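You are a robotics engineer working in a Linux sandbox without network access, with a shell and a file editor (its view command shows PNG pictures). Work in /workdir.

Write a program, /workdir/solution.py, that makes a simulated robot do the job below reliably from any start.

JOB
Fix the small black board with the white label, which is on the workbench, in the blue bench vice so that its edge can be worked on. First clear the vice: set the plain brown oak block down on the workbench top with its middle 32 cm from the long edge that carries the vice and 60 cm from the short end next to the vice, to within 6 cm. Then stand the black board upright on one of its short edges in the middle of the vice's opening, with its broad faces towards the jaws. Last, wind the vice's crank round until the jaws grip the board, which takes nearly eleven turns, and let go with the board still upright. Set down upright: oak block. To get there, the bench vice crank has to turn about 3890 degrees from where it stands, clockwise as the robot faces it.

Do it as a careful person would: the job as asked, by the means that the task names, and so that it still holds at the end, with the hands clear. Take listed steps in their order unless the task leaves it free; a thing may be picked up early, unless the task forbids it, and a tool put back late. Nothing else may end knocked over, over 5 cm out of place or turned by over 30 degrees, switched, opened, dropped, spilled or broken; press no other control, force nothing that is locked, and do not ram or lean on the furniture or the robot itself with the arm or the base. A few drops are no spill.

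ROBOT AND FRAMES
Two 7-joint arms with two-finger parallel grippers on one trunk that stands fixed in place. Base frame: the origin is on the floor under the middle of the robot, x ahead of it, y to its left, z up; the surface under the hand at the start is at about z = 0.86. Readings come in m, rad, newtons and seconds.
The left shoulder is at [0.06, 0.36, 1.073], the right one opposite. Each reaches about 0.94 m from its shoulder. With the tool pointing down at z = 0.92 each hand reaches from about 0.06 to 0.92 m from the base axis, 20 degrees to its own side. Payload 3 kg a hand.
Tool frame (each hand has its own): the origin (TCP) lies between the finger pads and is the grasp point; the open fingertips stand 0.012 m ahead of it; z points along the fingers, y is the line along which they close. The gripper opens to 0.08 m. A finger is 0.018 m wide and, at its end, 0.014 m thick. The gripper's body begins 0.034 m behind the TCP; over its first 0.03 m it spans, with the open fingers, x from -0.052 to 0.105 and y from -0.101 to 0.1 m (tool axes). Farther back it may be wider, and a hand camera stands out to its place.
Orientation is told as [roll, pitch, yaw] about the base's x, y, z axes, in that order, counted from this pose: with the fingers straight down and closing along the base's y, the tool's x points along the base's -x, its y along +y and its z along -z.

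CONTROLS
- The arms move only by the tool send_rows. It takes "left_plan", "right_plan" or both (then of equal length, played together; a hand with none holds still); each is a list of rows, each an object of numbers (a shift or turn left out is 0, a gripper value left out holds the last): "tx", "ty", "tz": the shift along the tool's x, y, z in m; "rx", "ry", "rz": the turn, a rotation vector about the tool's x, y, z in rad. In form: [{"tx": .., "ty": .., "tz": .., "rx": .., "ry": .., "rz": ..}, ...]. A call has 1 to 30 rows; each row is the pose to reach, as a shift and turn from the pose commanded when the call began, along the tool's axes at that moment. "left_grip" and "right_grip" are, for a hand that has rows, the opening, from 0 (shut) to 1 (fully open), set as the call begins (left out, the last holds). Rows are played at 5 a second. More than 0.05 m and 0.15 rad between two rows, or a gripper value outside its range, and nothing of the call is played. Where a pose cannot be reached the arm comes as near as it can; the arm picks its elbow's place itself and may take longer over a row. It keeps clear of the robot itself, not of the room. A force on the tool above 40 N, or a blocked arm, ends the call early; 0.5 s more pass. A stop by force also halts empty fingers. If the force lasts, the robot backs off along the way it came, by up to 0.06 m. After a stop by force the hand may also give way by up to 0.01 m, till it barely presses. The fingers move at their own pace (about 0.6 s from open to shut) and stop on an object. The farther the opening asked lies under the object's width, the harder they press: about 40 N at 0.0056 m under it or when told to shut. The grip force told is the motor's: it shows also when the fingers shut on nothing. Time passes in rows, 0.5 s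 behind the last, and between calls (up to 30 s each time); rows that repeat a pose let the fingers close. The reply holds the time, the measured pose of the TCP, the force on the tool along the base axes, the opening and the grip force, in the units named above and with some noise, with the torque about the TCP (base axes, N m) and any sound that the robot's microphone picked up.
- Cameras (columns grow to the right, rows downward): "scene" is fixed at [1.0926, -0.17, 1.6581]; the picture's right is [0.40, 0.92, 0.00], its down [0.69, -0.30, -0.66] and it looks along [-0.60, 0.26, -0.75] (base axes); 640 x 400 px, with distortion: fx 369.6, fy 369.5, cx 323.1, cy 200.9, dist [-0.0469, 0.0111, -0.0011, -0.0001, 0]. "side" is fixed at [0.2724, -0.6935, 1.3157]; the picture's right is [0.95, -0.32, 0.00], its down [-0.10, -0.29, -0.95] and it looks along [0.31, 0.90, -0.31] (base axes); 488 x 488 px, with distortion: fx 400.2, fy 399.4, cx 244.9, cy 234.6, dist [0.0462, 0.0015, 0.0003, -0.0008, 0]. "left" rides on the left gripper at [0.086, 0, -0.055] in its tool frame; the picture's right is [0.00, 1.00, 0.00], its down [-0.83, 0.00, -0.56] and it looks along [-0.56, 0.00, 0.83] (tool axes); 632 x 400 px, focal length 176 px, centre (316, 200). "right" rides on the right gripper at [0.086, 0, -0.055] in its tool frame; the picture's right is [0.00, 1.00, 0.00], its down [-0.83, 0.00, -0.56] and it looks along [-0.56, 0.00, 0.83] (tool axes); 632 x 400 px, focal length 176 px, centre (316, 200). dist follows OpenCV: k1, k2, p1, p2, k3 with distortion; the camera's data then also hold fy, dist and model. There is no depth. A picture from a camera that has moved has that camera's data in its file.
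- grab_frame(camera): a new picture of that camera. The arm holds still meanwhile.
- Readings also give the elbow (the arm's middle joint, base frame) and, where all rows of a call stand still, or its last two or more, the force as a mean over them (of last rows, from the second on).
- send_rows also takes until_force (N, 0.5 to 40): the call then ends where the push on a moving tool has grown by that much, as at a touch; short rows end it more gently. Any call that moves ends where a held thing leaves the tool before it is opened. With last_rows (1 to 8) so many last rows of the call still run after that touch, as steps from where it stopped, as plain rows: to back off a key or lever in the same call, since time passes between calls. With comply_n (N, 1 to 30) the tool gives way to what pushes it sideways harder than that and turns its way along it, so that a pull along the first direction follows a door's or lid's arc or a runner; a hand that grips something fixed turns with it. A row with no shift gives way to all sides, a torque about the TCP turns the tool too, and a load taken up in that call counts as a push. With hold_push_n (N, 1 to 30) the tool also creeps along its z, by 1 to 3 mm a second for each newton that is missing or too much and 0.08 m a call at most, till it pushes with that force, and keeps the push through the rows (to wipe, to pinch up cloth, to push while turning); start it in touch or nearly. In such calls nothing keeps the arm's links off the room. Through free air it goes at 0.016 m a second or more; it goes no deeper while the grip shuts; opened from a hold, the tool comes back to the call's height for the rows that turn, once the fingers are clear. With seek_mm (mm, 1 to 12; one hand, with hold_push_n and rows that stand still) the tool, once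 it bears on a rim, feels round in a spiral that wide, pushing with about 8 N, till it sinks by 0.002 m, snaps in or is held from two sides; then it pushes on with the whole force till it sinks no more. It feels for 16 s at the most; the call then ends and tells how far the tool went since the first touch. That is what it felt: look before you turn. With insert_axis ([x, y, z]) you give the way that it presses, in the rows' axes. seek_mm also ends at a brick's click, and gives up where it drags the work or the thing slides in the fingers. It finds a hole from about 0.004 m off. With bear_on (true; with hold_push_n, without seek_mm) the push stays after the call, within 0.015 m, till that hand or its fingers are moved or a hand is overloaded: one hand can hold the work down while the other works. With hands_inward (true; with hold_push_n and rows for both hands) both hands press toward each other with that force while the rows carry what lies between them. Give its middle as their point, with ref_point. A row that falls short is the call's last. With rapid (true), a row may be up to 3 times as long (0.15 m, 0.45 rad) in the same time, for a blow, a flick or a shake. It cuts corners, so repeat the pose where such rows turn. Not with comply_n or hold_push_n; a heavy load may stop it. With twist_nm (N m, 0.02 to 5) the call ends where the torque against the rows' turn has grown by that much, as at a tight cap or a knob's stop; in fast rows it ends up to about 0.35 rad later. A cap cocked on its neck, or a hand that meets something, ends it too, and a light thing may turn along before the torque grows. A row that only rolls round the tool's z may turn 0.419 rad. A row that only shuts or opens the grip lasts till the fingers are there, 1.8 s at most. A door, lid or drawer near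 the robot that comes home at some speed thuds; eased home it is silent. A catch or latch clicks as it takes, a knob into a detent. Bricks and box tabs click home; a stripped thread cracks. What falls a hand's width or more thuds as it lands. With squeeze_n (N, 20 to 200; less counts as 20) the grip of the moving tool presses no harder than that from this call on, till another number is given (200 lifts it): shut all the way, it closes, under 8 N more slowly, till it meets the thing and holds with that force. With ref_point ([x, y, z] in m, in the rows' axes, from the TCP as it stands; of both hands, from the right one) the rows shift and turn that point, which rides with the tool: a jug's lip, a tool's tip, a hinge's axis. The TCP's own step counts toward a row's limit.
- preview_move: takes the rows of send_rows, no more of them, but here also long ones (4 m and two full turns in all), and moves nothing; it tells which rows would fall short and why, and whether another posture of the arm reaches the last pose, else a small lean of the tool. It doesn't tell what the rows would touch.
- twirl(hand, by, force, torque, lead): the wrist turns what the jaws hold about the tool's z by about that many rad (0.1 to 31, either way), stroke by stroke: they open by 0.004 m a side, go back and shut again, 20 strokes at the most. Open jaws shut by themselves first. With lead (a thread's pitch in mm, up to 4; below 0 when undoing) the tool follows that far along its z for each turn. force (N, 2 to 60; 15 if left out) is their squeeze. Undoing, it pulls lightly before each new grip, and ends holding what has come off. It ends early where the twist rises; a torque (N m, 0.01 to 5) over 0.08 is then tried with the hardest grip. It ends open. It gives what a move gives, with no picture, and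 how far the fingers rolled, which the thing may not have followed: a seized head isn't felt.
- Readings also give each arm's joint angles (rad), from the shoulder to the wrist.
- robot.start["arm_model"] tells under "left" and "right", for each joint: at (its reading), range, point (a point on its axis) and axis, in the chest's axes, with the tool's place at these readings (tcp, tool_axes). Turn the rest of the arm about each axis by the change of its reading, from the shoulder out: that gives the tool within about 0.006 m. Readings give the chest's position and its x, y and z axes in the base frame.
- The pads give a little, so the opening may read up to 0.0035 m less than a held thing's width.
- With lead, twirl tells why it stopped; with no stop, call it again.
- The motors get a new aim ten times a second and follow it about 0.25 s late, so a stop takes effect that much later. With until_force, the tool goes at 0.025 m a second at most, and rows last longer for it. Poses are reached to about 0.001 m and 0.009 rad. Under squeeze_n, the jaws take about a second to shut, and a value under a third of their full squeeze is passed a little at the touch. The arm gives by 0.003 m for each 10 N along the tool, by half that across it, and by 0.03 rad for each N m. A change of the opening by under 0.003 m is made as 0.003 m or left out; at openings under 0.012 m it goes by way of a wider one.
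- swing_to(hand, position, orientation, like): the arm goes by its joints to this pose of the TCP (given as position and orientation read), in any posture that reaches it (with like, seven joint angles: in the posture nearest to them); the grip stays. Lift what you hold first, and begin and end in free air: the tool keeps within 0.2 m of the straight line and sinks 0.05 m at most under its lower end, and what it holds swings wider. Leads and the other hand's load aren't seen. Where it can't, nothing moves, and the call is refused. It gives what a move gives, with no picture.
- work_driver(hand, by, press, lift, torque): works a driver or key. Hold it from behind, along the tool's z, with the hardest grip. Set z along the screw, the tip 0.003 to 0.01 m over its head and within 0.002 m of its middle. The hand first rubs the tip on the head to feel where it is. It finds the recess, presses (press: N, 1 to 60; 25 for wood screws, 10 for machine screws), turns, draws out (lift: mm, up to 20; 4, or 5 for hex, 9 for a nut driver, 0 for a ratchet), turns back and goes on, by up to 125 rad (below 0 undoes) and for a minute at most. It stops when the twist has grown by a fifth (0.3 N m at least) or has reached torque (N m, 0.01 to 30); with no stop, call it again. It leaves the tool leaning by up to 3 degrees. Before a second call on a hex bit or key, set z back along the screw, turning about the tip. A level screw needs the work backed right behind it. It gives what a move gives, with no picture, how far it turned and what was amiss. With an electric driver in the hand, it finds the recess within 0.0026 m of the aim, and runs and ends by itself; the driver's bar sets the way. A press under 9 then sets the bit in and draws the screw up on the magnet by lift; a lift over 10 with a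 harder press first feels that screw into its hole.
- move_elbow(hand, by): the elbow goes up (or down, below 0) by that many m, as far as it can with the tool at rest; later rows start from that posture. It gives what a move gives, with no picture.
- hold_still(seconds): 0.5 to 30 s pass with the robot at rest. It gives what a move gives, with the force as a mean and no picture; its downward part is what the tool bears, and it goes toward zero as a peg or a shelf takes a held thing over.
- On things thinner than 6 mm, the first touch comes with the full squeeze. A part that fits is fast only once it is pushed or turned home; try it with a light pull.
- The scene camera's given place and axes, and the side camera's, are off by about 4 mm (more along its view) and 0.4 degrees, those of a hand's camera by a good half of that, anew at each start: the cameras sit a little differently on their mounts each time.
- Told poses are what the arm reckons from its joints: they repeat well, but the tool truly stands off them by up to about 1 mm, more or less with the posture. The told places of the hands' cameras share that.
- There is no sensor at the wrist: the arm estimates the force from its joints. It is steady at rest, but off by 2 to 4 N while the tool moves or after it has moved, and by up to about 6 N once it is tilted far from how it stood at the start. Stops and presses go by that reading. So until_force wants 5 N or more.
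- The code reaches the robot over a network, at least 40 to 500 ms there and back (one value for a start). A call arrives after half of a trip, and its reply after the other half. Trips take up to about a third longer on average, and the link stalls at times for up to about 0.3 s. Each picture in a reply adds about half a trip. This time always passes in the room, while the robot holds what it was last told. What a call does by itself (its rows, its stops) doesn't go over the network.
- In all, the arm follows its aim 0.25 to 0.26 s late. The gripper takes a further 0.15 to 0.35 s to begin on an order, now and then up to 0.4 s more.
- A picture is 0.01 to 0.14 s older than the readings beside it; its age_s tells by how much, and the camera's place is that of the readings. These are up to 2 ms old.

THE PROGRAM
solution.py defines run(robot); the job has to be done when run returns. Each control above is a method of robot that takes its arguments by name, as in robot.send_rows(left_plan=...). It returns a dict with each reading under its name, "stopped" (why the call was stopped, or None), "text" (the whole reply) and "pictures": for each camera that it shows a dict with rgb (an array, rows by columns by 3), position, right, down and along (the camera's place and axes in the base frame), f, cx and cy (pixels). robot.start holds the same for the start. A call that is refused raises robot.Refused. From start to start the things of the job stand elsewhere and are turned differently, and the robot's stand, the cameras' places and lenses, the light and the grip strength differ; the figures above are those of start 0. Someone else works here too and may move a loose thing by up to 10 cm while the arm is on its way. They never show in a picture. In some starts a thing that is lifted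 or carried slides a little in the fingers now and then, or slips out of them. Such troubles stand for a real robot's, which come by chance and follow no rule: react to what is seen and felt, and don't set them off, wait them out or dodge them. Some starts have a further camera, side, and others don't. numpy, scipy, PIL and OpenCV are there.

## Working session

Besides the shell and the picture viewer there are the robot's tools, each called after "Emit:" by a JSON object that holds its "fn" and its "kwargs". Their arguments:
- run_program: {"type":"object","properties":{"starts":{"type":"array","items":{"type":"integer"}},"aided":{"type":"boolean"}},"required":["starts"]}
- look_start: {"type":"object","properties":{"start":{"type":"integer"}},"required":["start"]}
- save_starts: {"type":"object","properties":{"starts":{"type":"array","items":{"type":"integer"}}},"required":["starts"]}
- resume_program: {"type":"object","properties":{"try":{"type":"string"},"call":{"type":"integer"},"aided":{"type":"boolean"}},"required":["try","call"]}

Start 0 reads:
clock: 0.0
left_position: [0.5383, 0.4019, 1.2001]
left_orientation: [0.002, 0.002, -0.002]
left_force: [0.0, 0.0, 0.0]
left_ft_torque: [0.0, 0.0, 0.0]
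left_grip_width: 0.08
left_grip_force: 0.0
left_joint angles: [-0.066, -0.257, -0.019, 2.019, -0.007, 1.381, -0.084]
left_elbow: [0.0591, 0.3611, 1.4]
right_position: [0.4806, -0.0673, 1.1938]
right_orientation: [0.0, 0.0, -0.002]
right_force: [0.0, 0.0, 0.0]
right_ft_torque: [0.0, 0.0, 0.0]
right_grip_width: 0.08
right_grip_force: 0.0
right_joint angles: [0.504, -0.159, 0.096, 1.934, 0.016, 1.367, 0.595]
right_elbow: [0.0831, -0.3381, 1.3981]
chest position: [-0.0, -0.0002, 1.0731]
chest axes: [[1.0, 0.0, 0.0], [0.0, 1.0, 0.0], [0.0, 0.0, 1.0]]
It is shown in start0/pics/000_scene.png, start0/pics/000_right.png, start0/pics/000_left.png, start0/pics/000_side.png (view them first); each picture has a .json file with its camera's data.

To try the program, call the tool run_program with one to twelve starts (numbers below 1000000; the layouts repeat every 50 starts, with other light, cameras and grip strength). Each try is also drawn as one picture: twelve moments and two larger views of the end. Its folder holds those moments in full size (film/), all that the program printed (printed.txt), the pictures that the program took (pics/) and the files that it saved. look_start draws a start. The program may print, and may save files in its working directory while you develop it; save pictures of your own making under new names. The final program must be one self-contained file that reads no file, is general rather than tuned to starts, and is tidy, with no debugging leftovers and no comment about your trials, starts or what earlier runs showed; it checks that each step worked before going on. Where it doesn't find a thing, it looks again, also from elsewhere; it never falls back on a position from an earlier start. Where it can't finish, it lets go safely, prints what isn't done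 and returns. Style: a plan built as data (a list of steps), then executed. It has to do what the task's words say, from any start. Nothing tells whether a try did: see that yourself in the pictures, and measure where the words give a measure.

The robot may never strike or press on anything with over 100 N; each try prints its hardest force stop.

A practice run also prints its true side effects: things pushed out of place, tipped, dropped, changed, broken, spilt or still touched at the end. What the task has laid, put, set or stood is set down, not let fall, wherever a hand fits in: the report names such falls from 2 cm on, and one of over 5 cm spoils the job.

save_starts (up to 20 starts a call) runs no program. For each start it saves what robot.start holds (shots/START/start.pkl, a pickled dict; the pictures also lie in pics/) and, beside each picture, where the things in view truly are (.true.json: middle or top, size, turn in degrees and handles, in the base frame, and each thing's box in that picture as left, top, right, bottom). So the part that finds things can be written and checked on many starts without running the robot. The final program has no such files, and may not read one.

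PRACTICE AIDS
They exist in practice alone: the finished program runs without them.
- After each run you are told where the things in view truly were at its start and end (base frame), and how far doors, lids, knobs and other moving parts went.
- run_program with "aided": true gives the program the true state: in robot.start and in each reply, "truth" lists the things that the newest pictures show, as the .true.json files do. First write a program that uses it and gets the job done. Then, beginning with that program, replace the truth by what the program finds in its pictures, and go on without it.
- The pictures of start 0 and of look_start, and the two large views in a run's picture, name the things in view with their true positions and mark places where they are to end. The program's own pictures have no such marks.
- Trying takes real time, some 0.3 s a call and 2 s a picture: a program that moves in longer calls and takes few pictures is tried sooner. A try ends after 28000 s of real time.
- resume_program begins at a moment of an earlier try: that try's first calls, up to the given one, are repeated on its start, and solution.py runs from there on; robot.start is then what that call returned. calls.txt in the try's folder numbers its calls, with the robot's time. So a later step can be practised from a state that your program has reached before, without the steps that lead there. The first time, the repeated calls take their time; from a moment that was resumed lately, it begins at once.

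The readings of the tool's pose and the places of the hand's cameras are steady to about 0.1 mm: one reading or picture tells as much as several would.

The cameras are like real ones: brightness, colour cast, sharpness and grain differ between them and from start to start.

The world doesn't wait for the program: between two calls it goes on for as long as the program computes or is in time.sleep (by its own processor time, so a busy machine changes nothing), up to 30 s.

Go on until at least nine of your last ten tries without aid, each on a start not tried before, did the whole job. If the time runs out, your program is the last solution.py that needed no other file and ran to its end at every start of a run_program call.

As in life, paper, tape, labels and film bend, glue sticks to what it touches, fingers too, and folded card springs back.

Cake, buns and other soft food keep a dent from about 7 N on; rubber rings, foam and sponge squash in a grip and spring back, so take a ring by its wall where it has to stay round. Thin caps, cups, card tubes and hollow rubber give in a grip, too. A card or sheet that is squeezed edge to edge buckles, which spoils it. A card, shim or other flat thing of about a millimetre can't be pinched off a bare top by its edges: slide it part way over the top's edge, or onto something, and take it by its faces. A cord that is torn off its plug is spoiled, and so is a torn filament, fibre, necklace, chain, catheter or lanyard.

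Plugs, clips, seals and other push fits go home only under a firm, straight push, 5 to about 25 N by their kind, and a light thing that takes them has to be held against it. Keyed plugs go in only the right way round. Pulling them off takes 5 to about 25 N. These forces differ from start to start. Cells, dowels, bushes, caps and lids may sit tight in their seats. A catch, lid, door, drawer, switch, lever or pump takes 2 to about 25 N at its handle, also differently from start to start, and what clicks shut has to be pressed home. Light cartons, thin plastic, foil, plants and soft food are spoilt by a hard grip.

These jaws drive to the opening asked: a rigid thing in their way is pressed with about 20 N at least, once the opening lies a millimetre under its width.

```bash
cd /workdir; ls -laR . | head -50; cat start0/pics/*.json; nproc; free -g; python3 -V; pip list 2>/dev/null
```

```text
.:
total 16
drwxr-xr-x  4 agent agent 4096 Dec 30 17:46 .
drwxr-xr-x 22 root  root  4096 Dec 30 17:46 ..
drwxr-xr-x  2 agent agent 4096 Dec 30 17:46 pics
drwxr-xr-x  3 agent agent 4096 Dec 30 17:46 start0

./pics:
total 8
drwxr-xr-x 2 agent agent 4096 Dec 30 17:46 .
drwxr-xr-x 4 agent agent 4096 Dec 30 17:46 ..

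./start0:
total 12
drwxr-xr-x 3 agent agent 4096 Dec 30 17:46 .
drwxr-xr-x 4 agent agent 4096 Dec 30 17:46 ..
drwxr-xr-x 2 agent agent 4096 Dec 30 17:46 pics

./start0/pics:
total 1540
drwxr-xr-x 2 agent agent   4096 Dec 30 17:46 .
drwxr-xr-x 3 agent agent   4096 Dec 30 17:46 ..
-rw-r--r-- 1 agent agent    193 Jan  1  1970 000_left.json
-rw-r--r-- 1 agent agent 338926 Jan  1  1970 000_left.png
-rw-r--r-- 1 agent agent    197 Jan  1  1970 000_right.json
-rw-r--r-- 1 agent agent 405800 Jan  1  1970 000_right.png
-rw-r--r-- 1 agent agent    274 Jan  1  1970 000_scene.json
-rw-r--r-- 1 agent agent 416159 Jan  1  1970 000_scene.png
-rw-r--r-- 1 agent agent    274 Jan  1  1970 000_side.json
-rw-r--r-- 1 agent agent 384530 Jan  1  1970 000_side.png
{"position": [0.4518, 0.4016, 1.2554], "right": [0.0013, 1.0, 0.0016], "down": [0.8271, -0.0019, 0.562], "along": [0.562, 0.0006, -0.8271], "f": 175.9, "cx": 316.0, "cy": 200.0, "age_s": 0.022}{"position": [0.3957, -0.0677, 1.2482], "right": [0.0004, 1.0, 0.0001], "down": [0.8268, -0.0003, 0.5625], "along": [0.5625, -0.0002, -0.8268], "f": 175.9, "cx": 316.0, "cy": 200.0, "age_s": 0.031}{"position": [1.0926, -0.17, 1.6581], "right": [0.4003, 0.9164, 0.0], "down": [0.6882, -0.3007, -0.6602], "along": [-0.605, 0.2643, -0.751], "f": 369.6, "cx": 323.1, "cy": 200.9, "fy": 369.5, "dist": [-0.0469, 0.0111, -0.0011, -0.0001, 0], "model": "radial", "age_s": 0.069}{"position": [0.2724, -0.6935, 1.3157], "right": [0.946, -0.3243, 0.0], "down": [-0.0993, -0.2896, -0.952], "along": [0.3087, 0.9005, -0.3061], "f": 400.2, "cx": 244.9, "cy": 234.6, "fy": 399.4, "dist": [0.0462, 0.0015, 0.0003, -0.0008, 0], "model": "radial", "age_s": 0.11}2
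               total        used        free      shared  buff/cache   available
Mem:               3           0           3           0           0           3
Swap:              0           0           0
Python 3.13.15
```

View /workdir/start0/pics/000_scene.png

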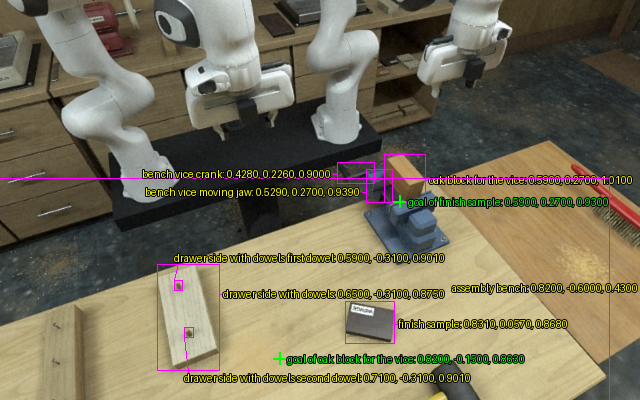

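View /workdir/start0/pics/000_right.png

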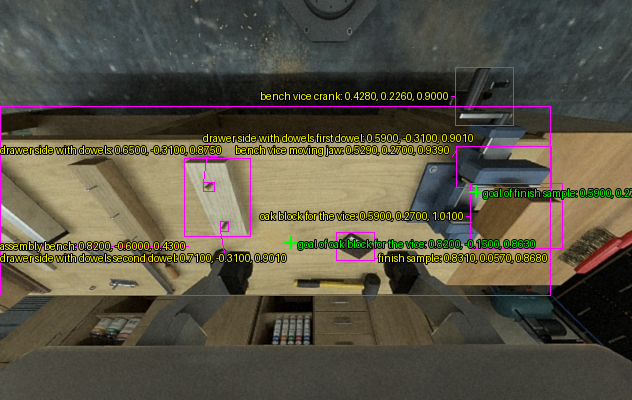

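View /workdir/start0/pics/000_left.png

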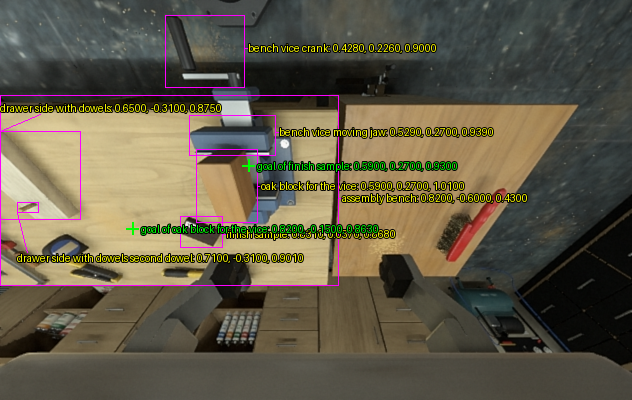

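View /workdir/start0/pics/000_side.png

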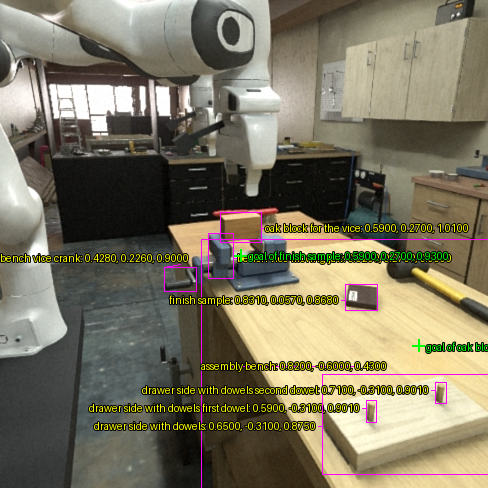

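Emit:
{"fn": "save_starts", "kwargs": {"starts": [0,1,2,3,4,5,6,7,8,9,10,11,12,13,14,15,16,17,18,19]}}

```text
shots/0: start.pkl, pics/000_scene.true.json, pics/000_right.true.json, pics/000_left.true.json, pics/000_side.true.json
shots/1: start.pkl, pics/000_scene.true.json, pics/000_right.true.json, pics/000_left.true.json, pics/000_side.true.json
shots/2: start.pkl, pics/000_scene.true.json, pics/000_right.true.json, pics/000_left.true.json, pics/000_side.true.json
shots/3: start.pkl, pics/000_scene.true.json, pics/000_right.true.json, pics/000_left.true.json, pics/000_side.true.json
shots/4: start.pkl, pics/000_scene.true.json, pics/000_right.true.json, pics/000_left.true.json, pics/000_side.true.json
shots/5: start.pkl, pics/000_scene.true.json, pics/000_right.true.json, pics/000_left.true.json, pics/000_side.true.json
shots/6: start.pkl, pics/000_scene.true.json, pics/000_right.true.json, pics/000_left.true.json, pics/000_side.true.json
shots/7: start.pkl, pics/000_scene.true.json, pics/000_right.true.json, pics/000_left.true.json, pics/000_side.true.json
shots/8: start.pkl, pics/000_scene.true.json, pics/000_right.true.json, pics/000_left.true.json, pics/000_side.true.json
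shots/9: start.pkl, pics/000_scene.true.json, pics/000_right.true.json, pics/000_left.true.json, pics/000_side.true.json
shots/10: start.pkl, pics/000_scene.true.json, pics/000_right.true.json, pics/000_left.true.json, pics/000_side.true.json
shots/11: start.pkl, pics/000_scene.true.json, pics/000_right.true.json, pics/000_left.true.json, pics/000_side.true.json
shots/12: start.pkl, pics/000_scene.true.json, pics/000_right.true.json, pics/000_left.true.json, pics/000_side.true.json
shots/13: start.pkl, pics/000_scene.true.json, pics/000_right.true.json, pics/000_left.true.json, pics/000_side.true.json
shots/14: start.pkl, pics/000_scene.true.json, pics/000_right.true.json, pics/000_left.true.json, pics/000_side.true.json
shots/15: start.pkl, pics/000_scene.true.json, pics/000_right.true.json, pics/000_left.true.json, pics/000_side.true.json
shots/16: start.pkl, pics/000_scene.true.json, pics/000_right.true.json, pics/000_left.true.json, pics/000_side.true.json
shots/17: start.pkl, pics/000_scene.true.json, pics/000_right.true.json, pics/000_left.true.json, pics/000_side.true.json
shots/18: start.pkl, pics/000_scene.true.json, pics/000_right.true.json, pics/000_left.true.json, pics/000_side.true.json
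shots/19: start.pkl, pics/000_scene.true.json, pics/000_right.true.json, pics/000_left.true.json, pics/000_side.true.json
```

```bash
cd /workdir; ls -R shots/0; for f in shots/0/pics/*scene.true.json shots/0/pics/*left.true.json; do echo $f; cat $f; echo; done; python3 -c "
import pickle
s=pickle.load(open('shots/0/start.pkl','rb'))
for k,v in s.items():
    if k=='pictures':
        for c,p in v.items():
            print(c,{a:(b if a!='rgb' else b.shape) for a,b in p.items()})
    else: print(k,':',v)
"
```

```text
shots/0:
pics
start.pkl

shots/0/pics:
000_left.json
000_left.png
000_left.true.json
000_right.json
000_right.png
000_right.true.json
000_scene.json
000_scene.png
000_scene.true.json
000_side.json
000_side.png
000_side.true.json
shots/0/pics/000_scene.true.json
{"time_s": 0.0, "things": [{"name": "oak block for the vice", "centre": [0.59, 0.27, 1.01], "size": [0.1, 0.045, 0.06], "yaw": 0.0, "tilt": 0, "foot_top_z": [0.98, 1.04], "box": [384, 154, 425, 202]}, {"name": "assembly bench", "centre": [0.82, -0.6, 0.43], "size": [0.64, 2.1, 0.86], "yaw": 0.0, "tilt": 0, "foot_top_z": [0.0, 0.86], "box": [-3, 178, 609, 402]}, {"name": "finish sample", "centre": [0.831, 0.057, 0.868], "size": [0.1, 0.07, 0.016], "yaw": -126.0, "tilt": 0, "foot_top_z": [0.86, 0.876], "box": [345, 301, 394, 343]}, {"name": "vice throat", "top": [0.59, 0.27, 0.93], "size": [0.072, 0.048], "yaw": 0.0}, {"name": "bench vice crank", "centre": [0.428, 0.226, 0.9], "handles": [[0.402, 0.2, 0.9]], "moves": "turns", "axis": [1.0, 0.0, 0.0], "pivot": [0.46, 0.27, 0.9], "now": 0.0, "shut_open": [0.0, 4680.0], "box": [337, 162, 374, 183]}, {"name": "bench vice moving jaw", "centre": [0.529, 0.27, 0.939], "moves": "slides", "axis": [1.0, 0.0, 0.0], "now": 0.0, "shut_open": [0.0, 0.078], "box":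 [366, 169, 392, 202]}, {"name": "drawer side with dowels first dowel", "centre": [0.59, -0.31, 0.901], "moves": "slides", "axis": [0.0, 0.0, -1.0], "now": 0.0, "shut_open": [0.0, 0.016], "box": [174, 280, 182, 290]}, {"name": "drawer side with dowels", "centre": [0.65, -0.31, 0.875], "size": [0.22, 0.09, 0.03], "yaw": 0.0, "tilt": 0, "foot_top_z": [0.86, 0.89], "box": [157, 264, 219, 370]}, {"name": "drawer side with dowels second dowel", "centre": [0.71, -0.31, 0.901], "moves": "slides", "axis": [0.0, 0.0, -1.0], "now": 0.0, "shut_open": [0.0, 0.016], "box": [184, 327, 193, 337]}]}
shots/0/pics/000_left.true.json
{"time_s": 0.0, "things": [{"name": "oak block for the vice", "centre": [0.59, 0.27, 1.01], "size": [0.1, 0.045, 0.06], "yaw": 0.0, "tilt": 0, "foot_top_z": [0.98, 1.04], "box": [196, 149, 257, 222]}, {"name": "assembly bench", "centre": [0.82, -0.6, 0.43], "size": [0.64, 2.1, 0.86], "yaw": 0.0, "tilt": 0, "foot_top_z": [0.0, 0.86], "box": [0, 95, 338, 285]}, {"name": "finish sample", "centre": [0.831, 0.057, 0.868], "size": [0.1, 0.07, 0.016], "yaw": -126.0, "tilt": 0, "foot_top_z": [0.86, 0.876], "box": [180, 216, 222, 247]}, {"name": "vice throat", "top": [0.59, 0.27, 0.93], "size": [0.072, 0.048], "yaw": 0.0}, {"name": "bench vice crank", "centre": [0.428, 0.226, 0.9], "handles": [[0.402, 0.2, 0.9]], "moves": "turns", "axis": [1.0, 0.0, 0.0], "pivot": [0.46, 0.27, 0.9], "now": 0.0, "shut_open": [0.0, 4680.0], "box": [165, 15, 244, 87]}, {"name": "bench vice moving jaw", "centre": [0.529, 0.27, 0.939], "moves": "slides", "axis": [1.0, 0.0, 0.0], "now": 0.0, "shut_open": [0.0, 0.078], "box": [189, 115, 275, 155]}, {"name": "drawer side with dowels first dowel", "centre": [0.59, -0.31, 0.901], "moves": "slides", "axis": [0.0, 0.0, -1.0], "now": 0.0, "shut_open":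 [0.0, 0.016]}, {"name": "drawer side with dowels", "centre": [0.65, -0.31, 0.875], "size": [0.22, 0.09, 0.03], "yaw": 0.0, "tilt": 0, "foot_top_z": [0.86, 0.89], "box": [0, 131, 80, 219]}, {"name": "drawer side with dowels second dowel", "centre": [0.71, -0.31, 0.901], "moves": "slides", "axis": [0.0, 0.0, -1.0], "now": 0.0, "shut_open": [0.0, 0.016], "box": [17, 202, 38, 212]}]}
stopped : None
text : clock: 0.0
left_position: [0.5383, 0.4019, 1.2001]
left_orientation: [0.002, 0.002, -0.002]
left_force: [0.0, 0.0, 0.0]
left_ft_torque: [0.0, 0.0, 0.0]
left_grip_width: 0.08
left_grip_force: 0.0
left_joint angles: [-0.066, -0.257, -0.019, 2.019, -0.007, 1.381, -0.084]
left_elbow: [0.0591, 0.3611, 1.4]
right_position: [0.4806, -0.0673, 1.1938]
right_orientation: [0.0, 0.0, -0.002]
right_force: [0.0, 0.0, 0.0]
right_ft_torque: [0.0, 0.0, 0.0]
right_grip_width: 0.08
right_grip_force: 0.0
right_joint angles: [0.504, -0.159, 0.096, 1.934, 0.016, 1.367, 0.595]
right_elbow: [0.0831, -0.3381, 1.3981]
chest position: [-0.0, -0.0002, 1.0731]
chest axes: [[1.0, 0.0, 0.0], [0.0, 1.0, 0.0], [0.0, 0.0, 1.0]]
clock : 0.0
left_position : [0.5383, 0.4019, 1.2001]
left_orientation : [0.002, 0.002, -0.002]
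left_force : [0.0, 0.0, 0.0]
left_ft_torque : [0.0, 0.0, 0.0]
left_grip_width : 0.08
left_grip_force : 0.0
left_joint angles : [-0.066, -0.257, -0.019, 2.019, -0.007, 1.381, -0.084]
left_elbow : [0.0591, 0.3611, 1.4]
right_position : [0.4806, -0.0673, 1.1938]
right_orientation : [0.0, 0.0, -0.002]
right_force : [0.0, 0.0, 0.0]
right_ft_torque : [0.0, 0.0, 0.0]
right_grip_width : 0.08
right_grip_force : 0.0
right_joint angles : [0.504, -0.159, 0.096, 1.934, 0.016, 1.367, 0.595]
right_elbow : [0.0831, -0.3381, 1.3981]
chest position : [-0.0, -0.0002, 1.0731]
chest axes : [[1.0, 0.0, 0.0], [0.0, 1.0, 0.0], [0.0, 0.0, 1.0]]
scene {'position': array([ 1.0926, -0.17  ,  1.6581]), 'right': array([0.4003, 0.9164, 0.    ]), 'down': array([ 0.6882, -0.3007, -0.6602]), 'along': array([-0.605 ,  0.2643, -0.751 ]), 'f': 369.6, 'cx': 323.1, 'cy': 200.9, 'fy': 369.5, 'dist': array([-0.0469,  0.0111, -0.0011, -0.0001,  0.    ]), 'model': 'radial', 'age_s': 0.069, 'rgb': (400, 640, 3)}
right {'position': array([ 0.3957, -0.0677,  1.2482]), 'right': array([4.e-04, 1.e+00, 1.e-04]), 'down': array([ 8.268e-01, -3.000e-04,  5.625e-01]), 'along': array([ 5.625e-01, -2.000e-04, -8.268e-01]), 'f': 175.9, 'cx': 316.0, 'cy': 200.0, 'age_s': 0.031, 'rgb': (400, 632, 3)}
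left {'position': array([0.4518, 0.4016, 1.2554]), 'right': array([0.0013, 1.    , 0.0016]), 'down': array([ 0.8271, -0.0019,  0.562 ]), 'along': array([ 5.620e-01,  6.000e-04, -8.271e-01]), 'f': 175.9, 'cx': 316.0, 'cy': 200.0, 'age_s': 0.022, 'rgb': (400, 632, 3)}
side {'position': array([ 0.2724, -0.6935,  1.3157]), 'right': array([ 0.946 , -0.3243,  0.    ]), 'down': array([-0.0993, -0.2896, -0.952 ]), 'along': array([ 0.3087,  0.9005, -0.3061]), 'f': 400.2, 'cx': 244.9, 'cy': 234.6, 'fy': 399.4, 'dist': array([ 0.0462,  0.0015,  0.0003, -0.0008,  0.    ]), 'model': 'radial', 'age_s': 0.11, 'rgb': (488, 488, 3)}
arm_model : {'left': {'at': [-0.06562, -0.25674, -0.0185, 2.01952, -0.00646, 1.37968, -0.0843], 'range': [[-2.86234, 2.86234], [-1.72788, 1.72788], [-2.86234, 2.86234], [0.10472, 3.03687], [-2.86234, 2.86234], [-0.57596, 3.12414], [-3.64774, 2.07694]], 'point': [[0.06, 0.36, 0.0], [0.06, 0.36, 0.0], [-0.0201, 0.3547, 0.3056], [0.0594, 0.3615, 0.3266], [0.4507, 0.3943, 0.3343], [0.4507, 0.3943, 0.3343], [0.5383, 0.4017, 0.2272]], 'axis': [[0.0, 0.0, -1.0], [-0.0657, 0.9978, 0.0], [0.2534, 0.0167, -0.9672], [-0.0835, 0.9965, -0.0047], [-0.9783, -0.081, 0.1909], [-0.0822, 0.9966, 0.0017], [0.0011, -0.0016, 1.0]], 'slides': [False, False, False, False, False, False, False], 'tcp': [0.5382, 0.4019, 0.1272], 'tool_axes': [[-1.0, 0.0019, 0.0011], [0.0019, 1.0, 0.0016], [-0.0011, 0.0016, -1.0]]}, 'right': {'at': [0.50405, -0.159, 0.09529, 1.93365, 0.01588, 1.36677, 0.59586], 'range': [[-2.86234, 2.86234], [-1.72788, 1.72788], [-2.86234, 2.86234], [0.10472, 3.03687], [-2.86234, 2.86234], [-0.57596, 3.12414], [-3.64774, 2.07694]], 'point': [[0.06, -0.36, 0.0], [0.06, -0.36, 0.0], [0.0162, -0.3842, 0.312], [0.0834, -0.3381, 0.325], [0.4079, -0.1169, 0.3278], [0.4079, -0.1169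, 0.3278], [0.4807, -0.0675, 0.2207]], 'axis': [[0.0, 0.0, 1.0], [-0.483, 0.8756, 0.0], [-0.1386, -0.0764, 0.9874], [-0.5631, 0.8262, -0.0151], [0.8108, 0.5489, -0.2031], [-0.5605, 0.8282, 0.0005], [-0.0007, 0.0002, -1.0]], 'slides': [False, False, False, False, False, False, False], 'tcp': [0.4807, -0.0675, 0.1207], 'tool_axes': [[-1.0, 0.0009, 0.0007], [0.0009, 1.0, 0.0002], [-0.0007, 0.0002, -1.0]]}}
```

Emit:
{"fn": "save_starts", "kwargs": {"starts": [20,21,22,23,24,25,26,27,28,29,30,31,32,33,34,35,36,37,38,39]}}

```text
shots/20: start.pkl, pics/000_scene.true.json, pics/000_right.true.json, pics/000_left.true.json, pics/000_side.true.json
shots/21: start.pkl, pics/000_scene.true.json, pics/000_right.true.json, pics/000_left.true.json, pics/000_side.true.json
shots/22: start.pkl, pics/000_scene.true.json, pics/000_right.true.json, pics/000_left.true.json, pics/000_side.true.json
shots/23: start.pkl, pics/000_scene.true.json, pics/000_right.true.json, pics/000_left.true.json, pics/000_side.true.json
shots/24: start.pkl, pics/000_scene.true.json, pics/000_right.true.json, pics/000_left.true.json, pics/000_side.true.json
shots/25: start.pkl, pics/000_scene.true.json, pics/000_right.true.json, pics/000_left.true.json, pics/000_side.true.json
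shots/26: start.pkl, pics/000_scene.true.json, pics/000_right.true.json, pics/000_left.true.json, pics/000_side.true.json
shots/27: start.pkl, pics/000_scene.true.json, pics/000_right.true.json, pics/000_left.true.json, pics/000_side.true.json
shots/28: start.pkl, pics/000_scene.true.json, pics/000_right.true.json, pics/000_left.true.json, pics/000_side.true.json
shots/29: start.pkl, pics/000_scene.true.json, pics/000_right.true.json, pics/000_left.true.json, pics/000_side.true.json
shots/30: start.pkl, pics/000_scene.true.json, pics/000_right.true.json, pics/000_left.true.json, pics/000_side.true.json
shots/31: start.pkl, pics/000_scene.true.json, pics/000_right.true.json, pics/000_left.true.json, pics/000_side.true.json
shots/32: start.pkl, pics/000_scene.true.json, pics/000_right.true.json, pics/000_left.true.json, pics/000_side.true.json
shots/33: start.pkl, pics/000_scene.true.json, pics/000_right.true.json, pics/000_left.true.json, pics/000_side.true.json
shots/34: start.pkl, pics/000_scene.true.json, pics/000_right.true.json, pics/000_left.true.json, pics/000_side.true.json
shots/35: start.pkl, pics/000_scene.true.json, pics/000_right.true.json, pics/000_left.true.json, pics/000_side.true.json
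shots/36: start.pkl, pics/000_scene.true.json, pics/000_right.true.json, pics/000_left.true.json, pics/000_side.true.json
shots/37: start.pkl, pics/000_scene.true.json, pics/000_right.true.json, pics/000_left.true.json, pics/000_side.true.json
shots/38: start.pkl, pics/000_scene.true.json, pics/000_right.true.json, pics/000_left.true.json, pics/000_side.true.json
shots/39: start.pkl, pics/000_scene.true.json, pics/000_right.true.json, pics/000_left.true.json, pics/000_side.true.json
```

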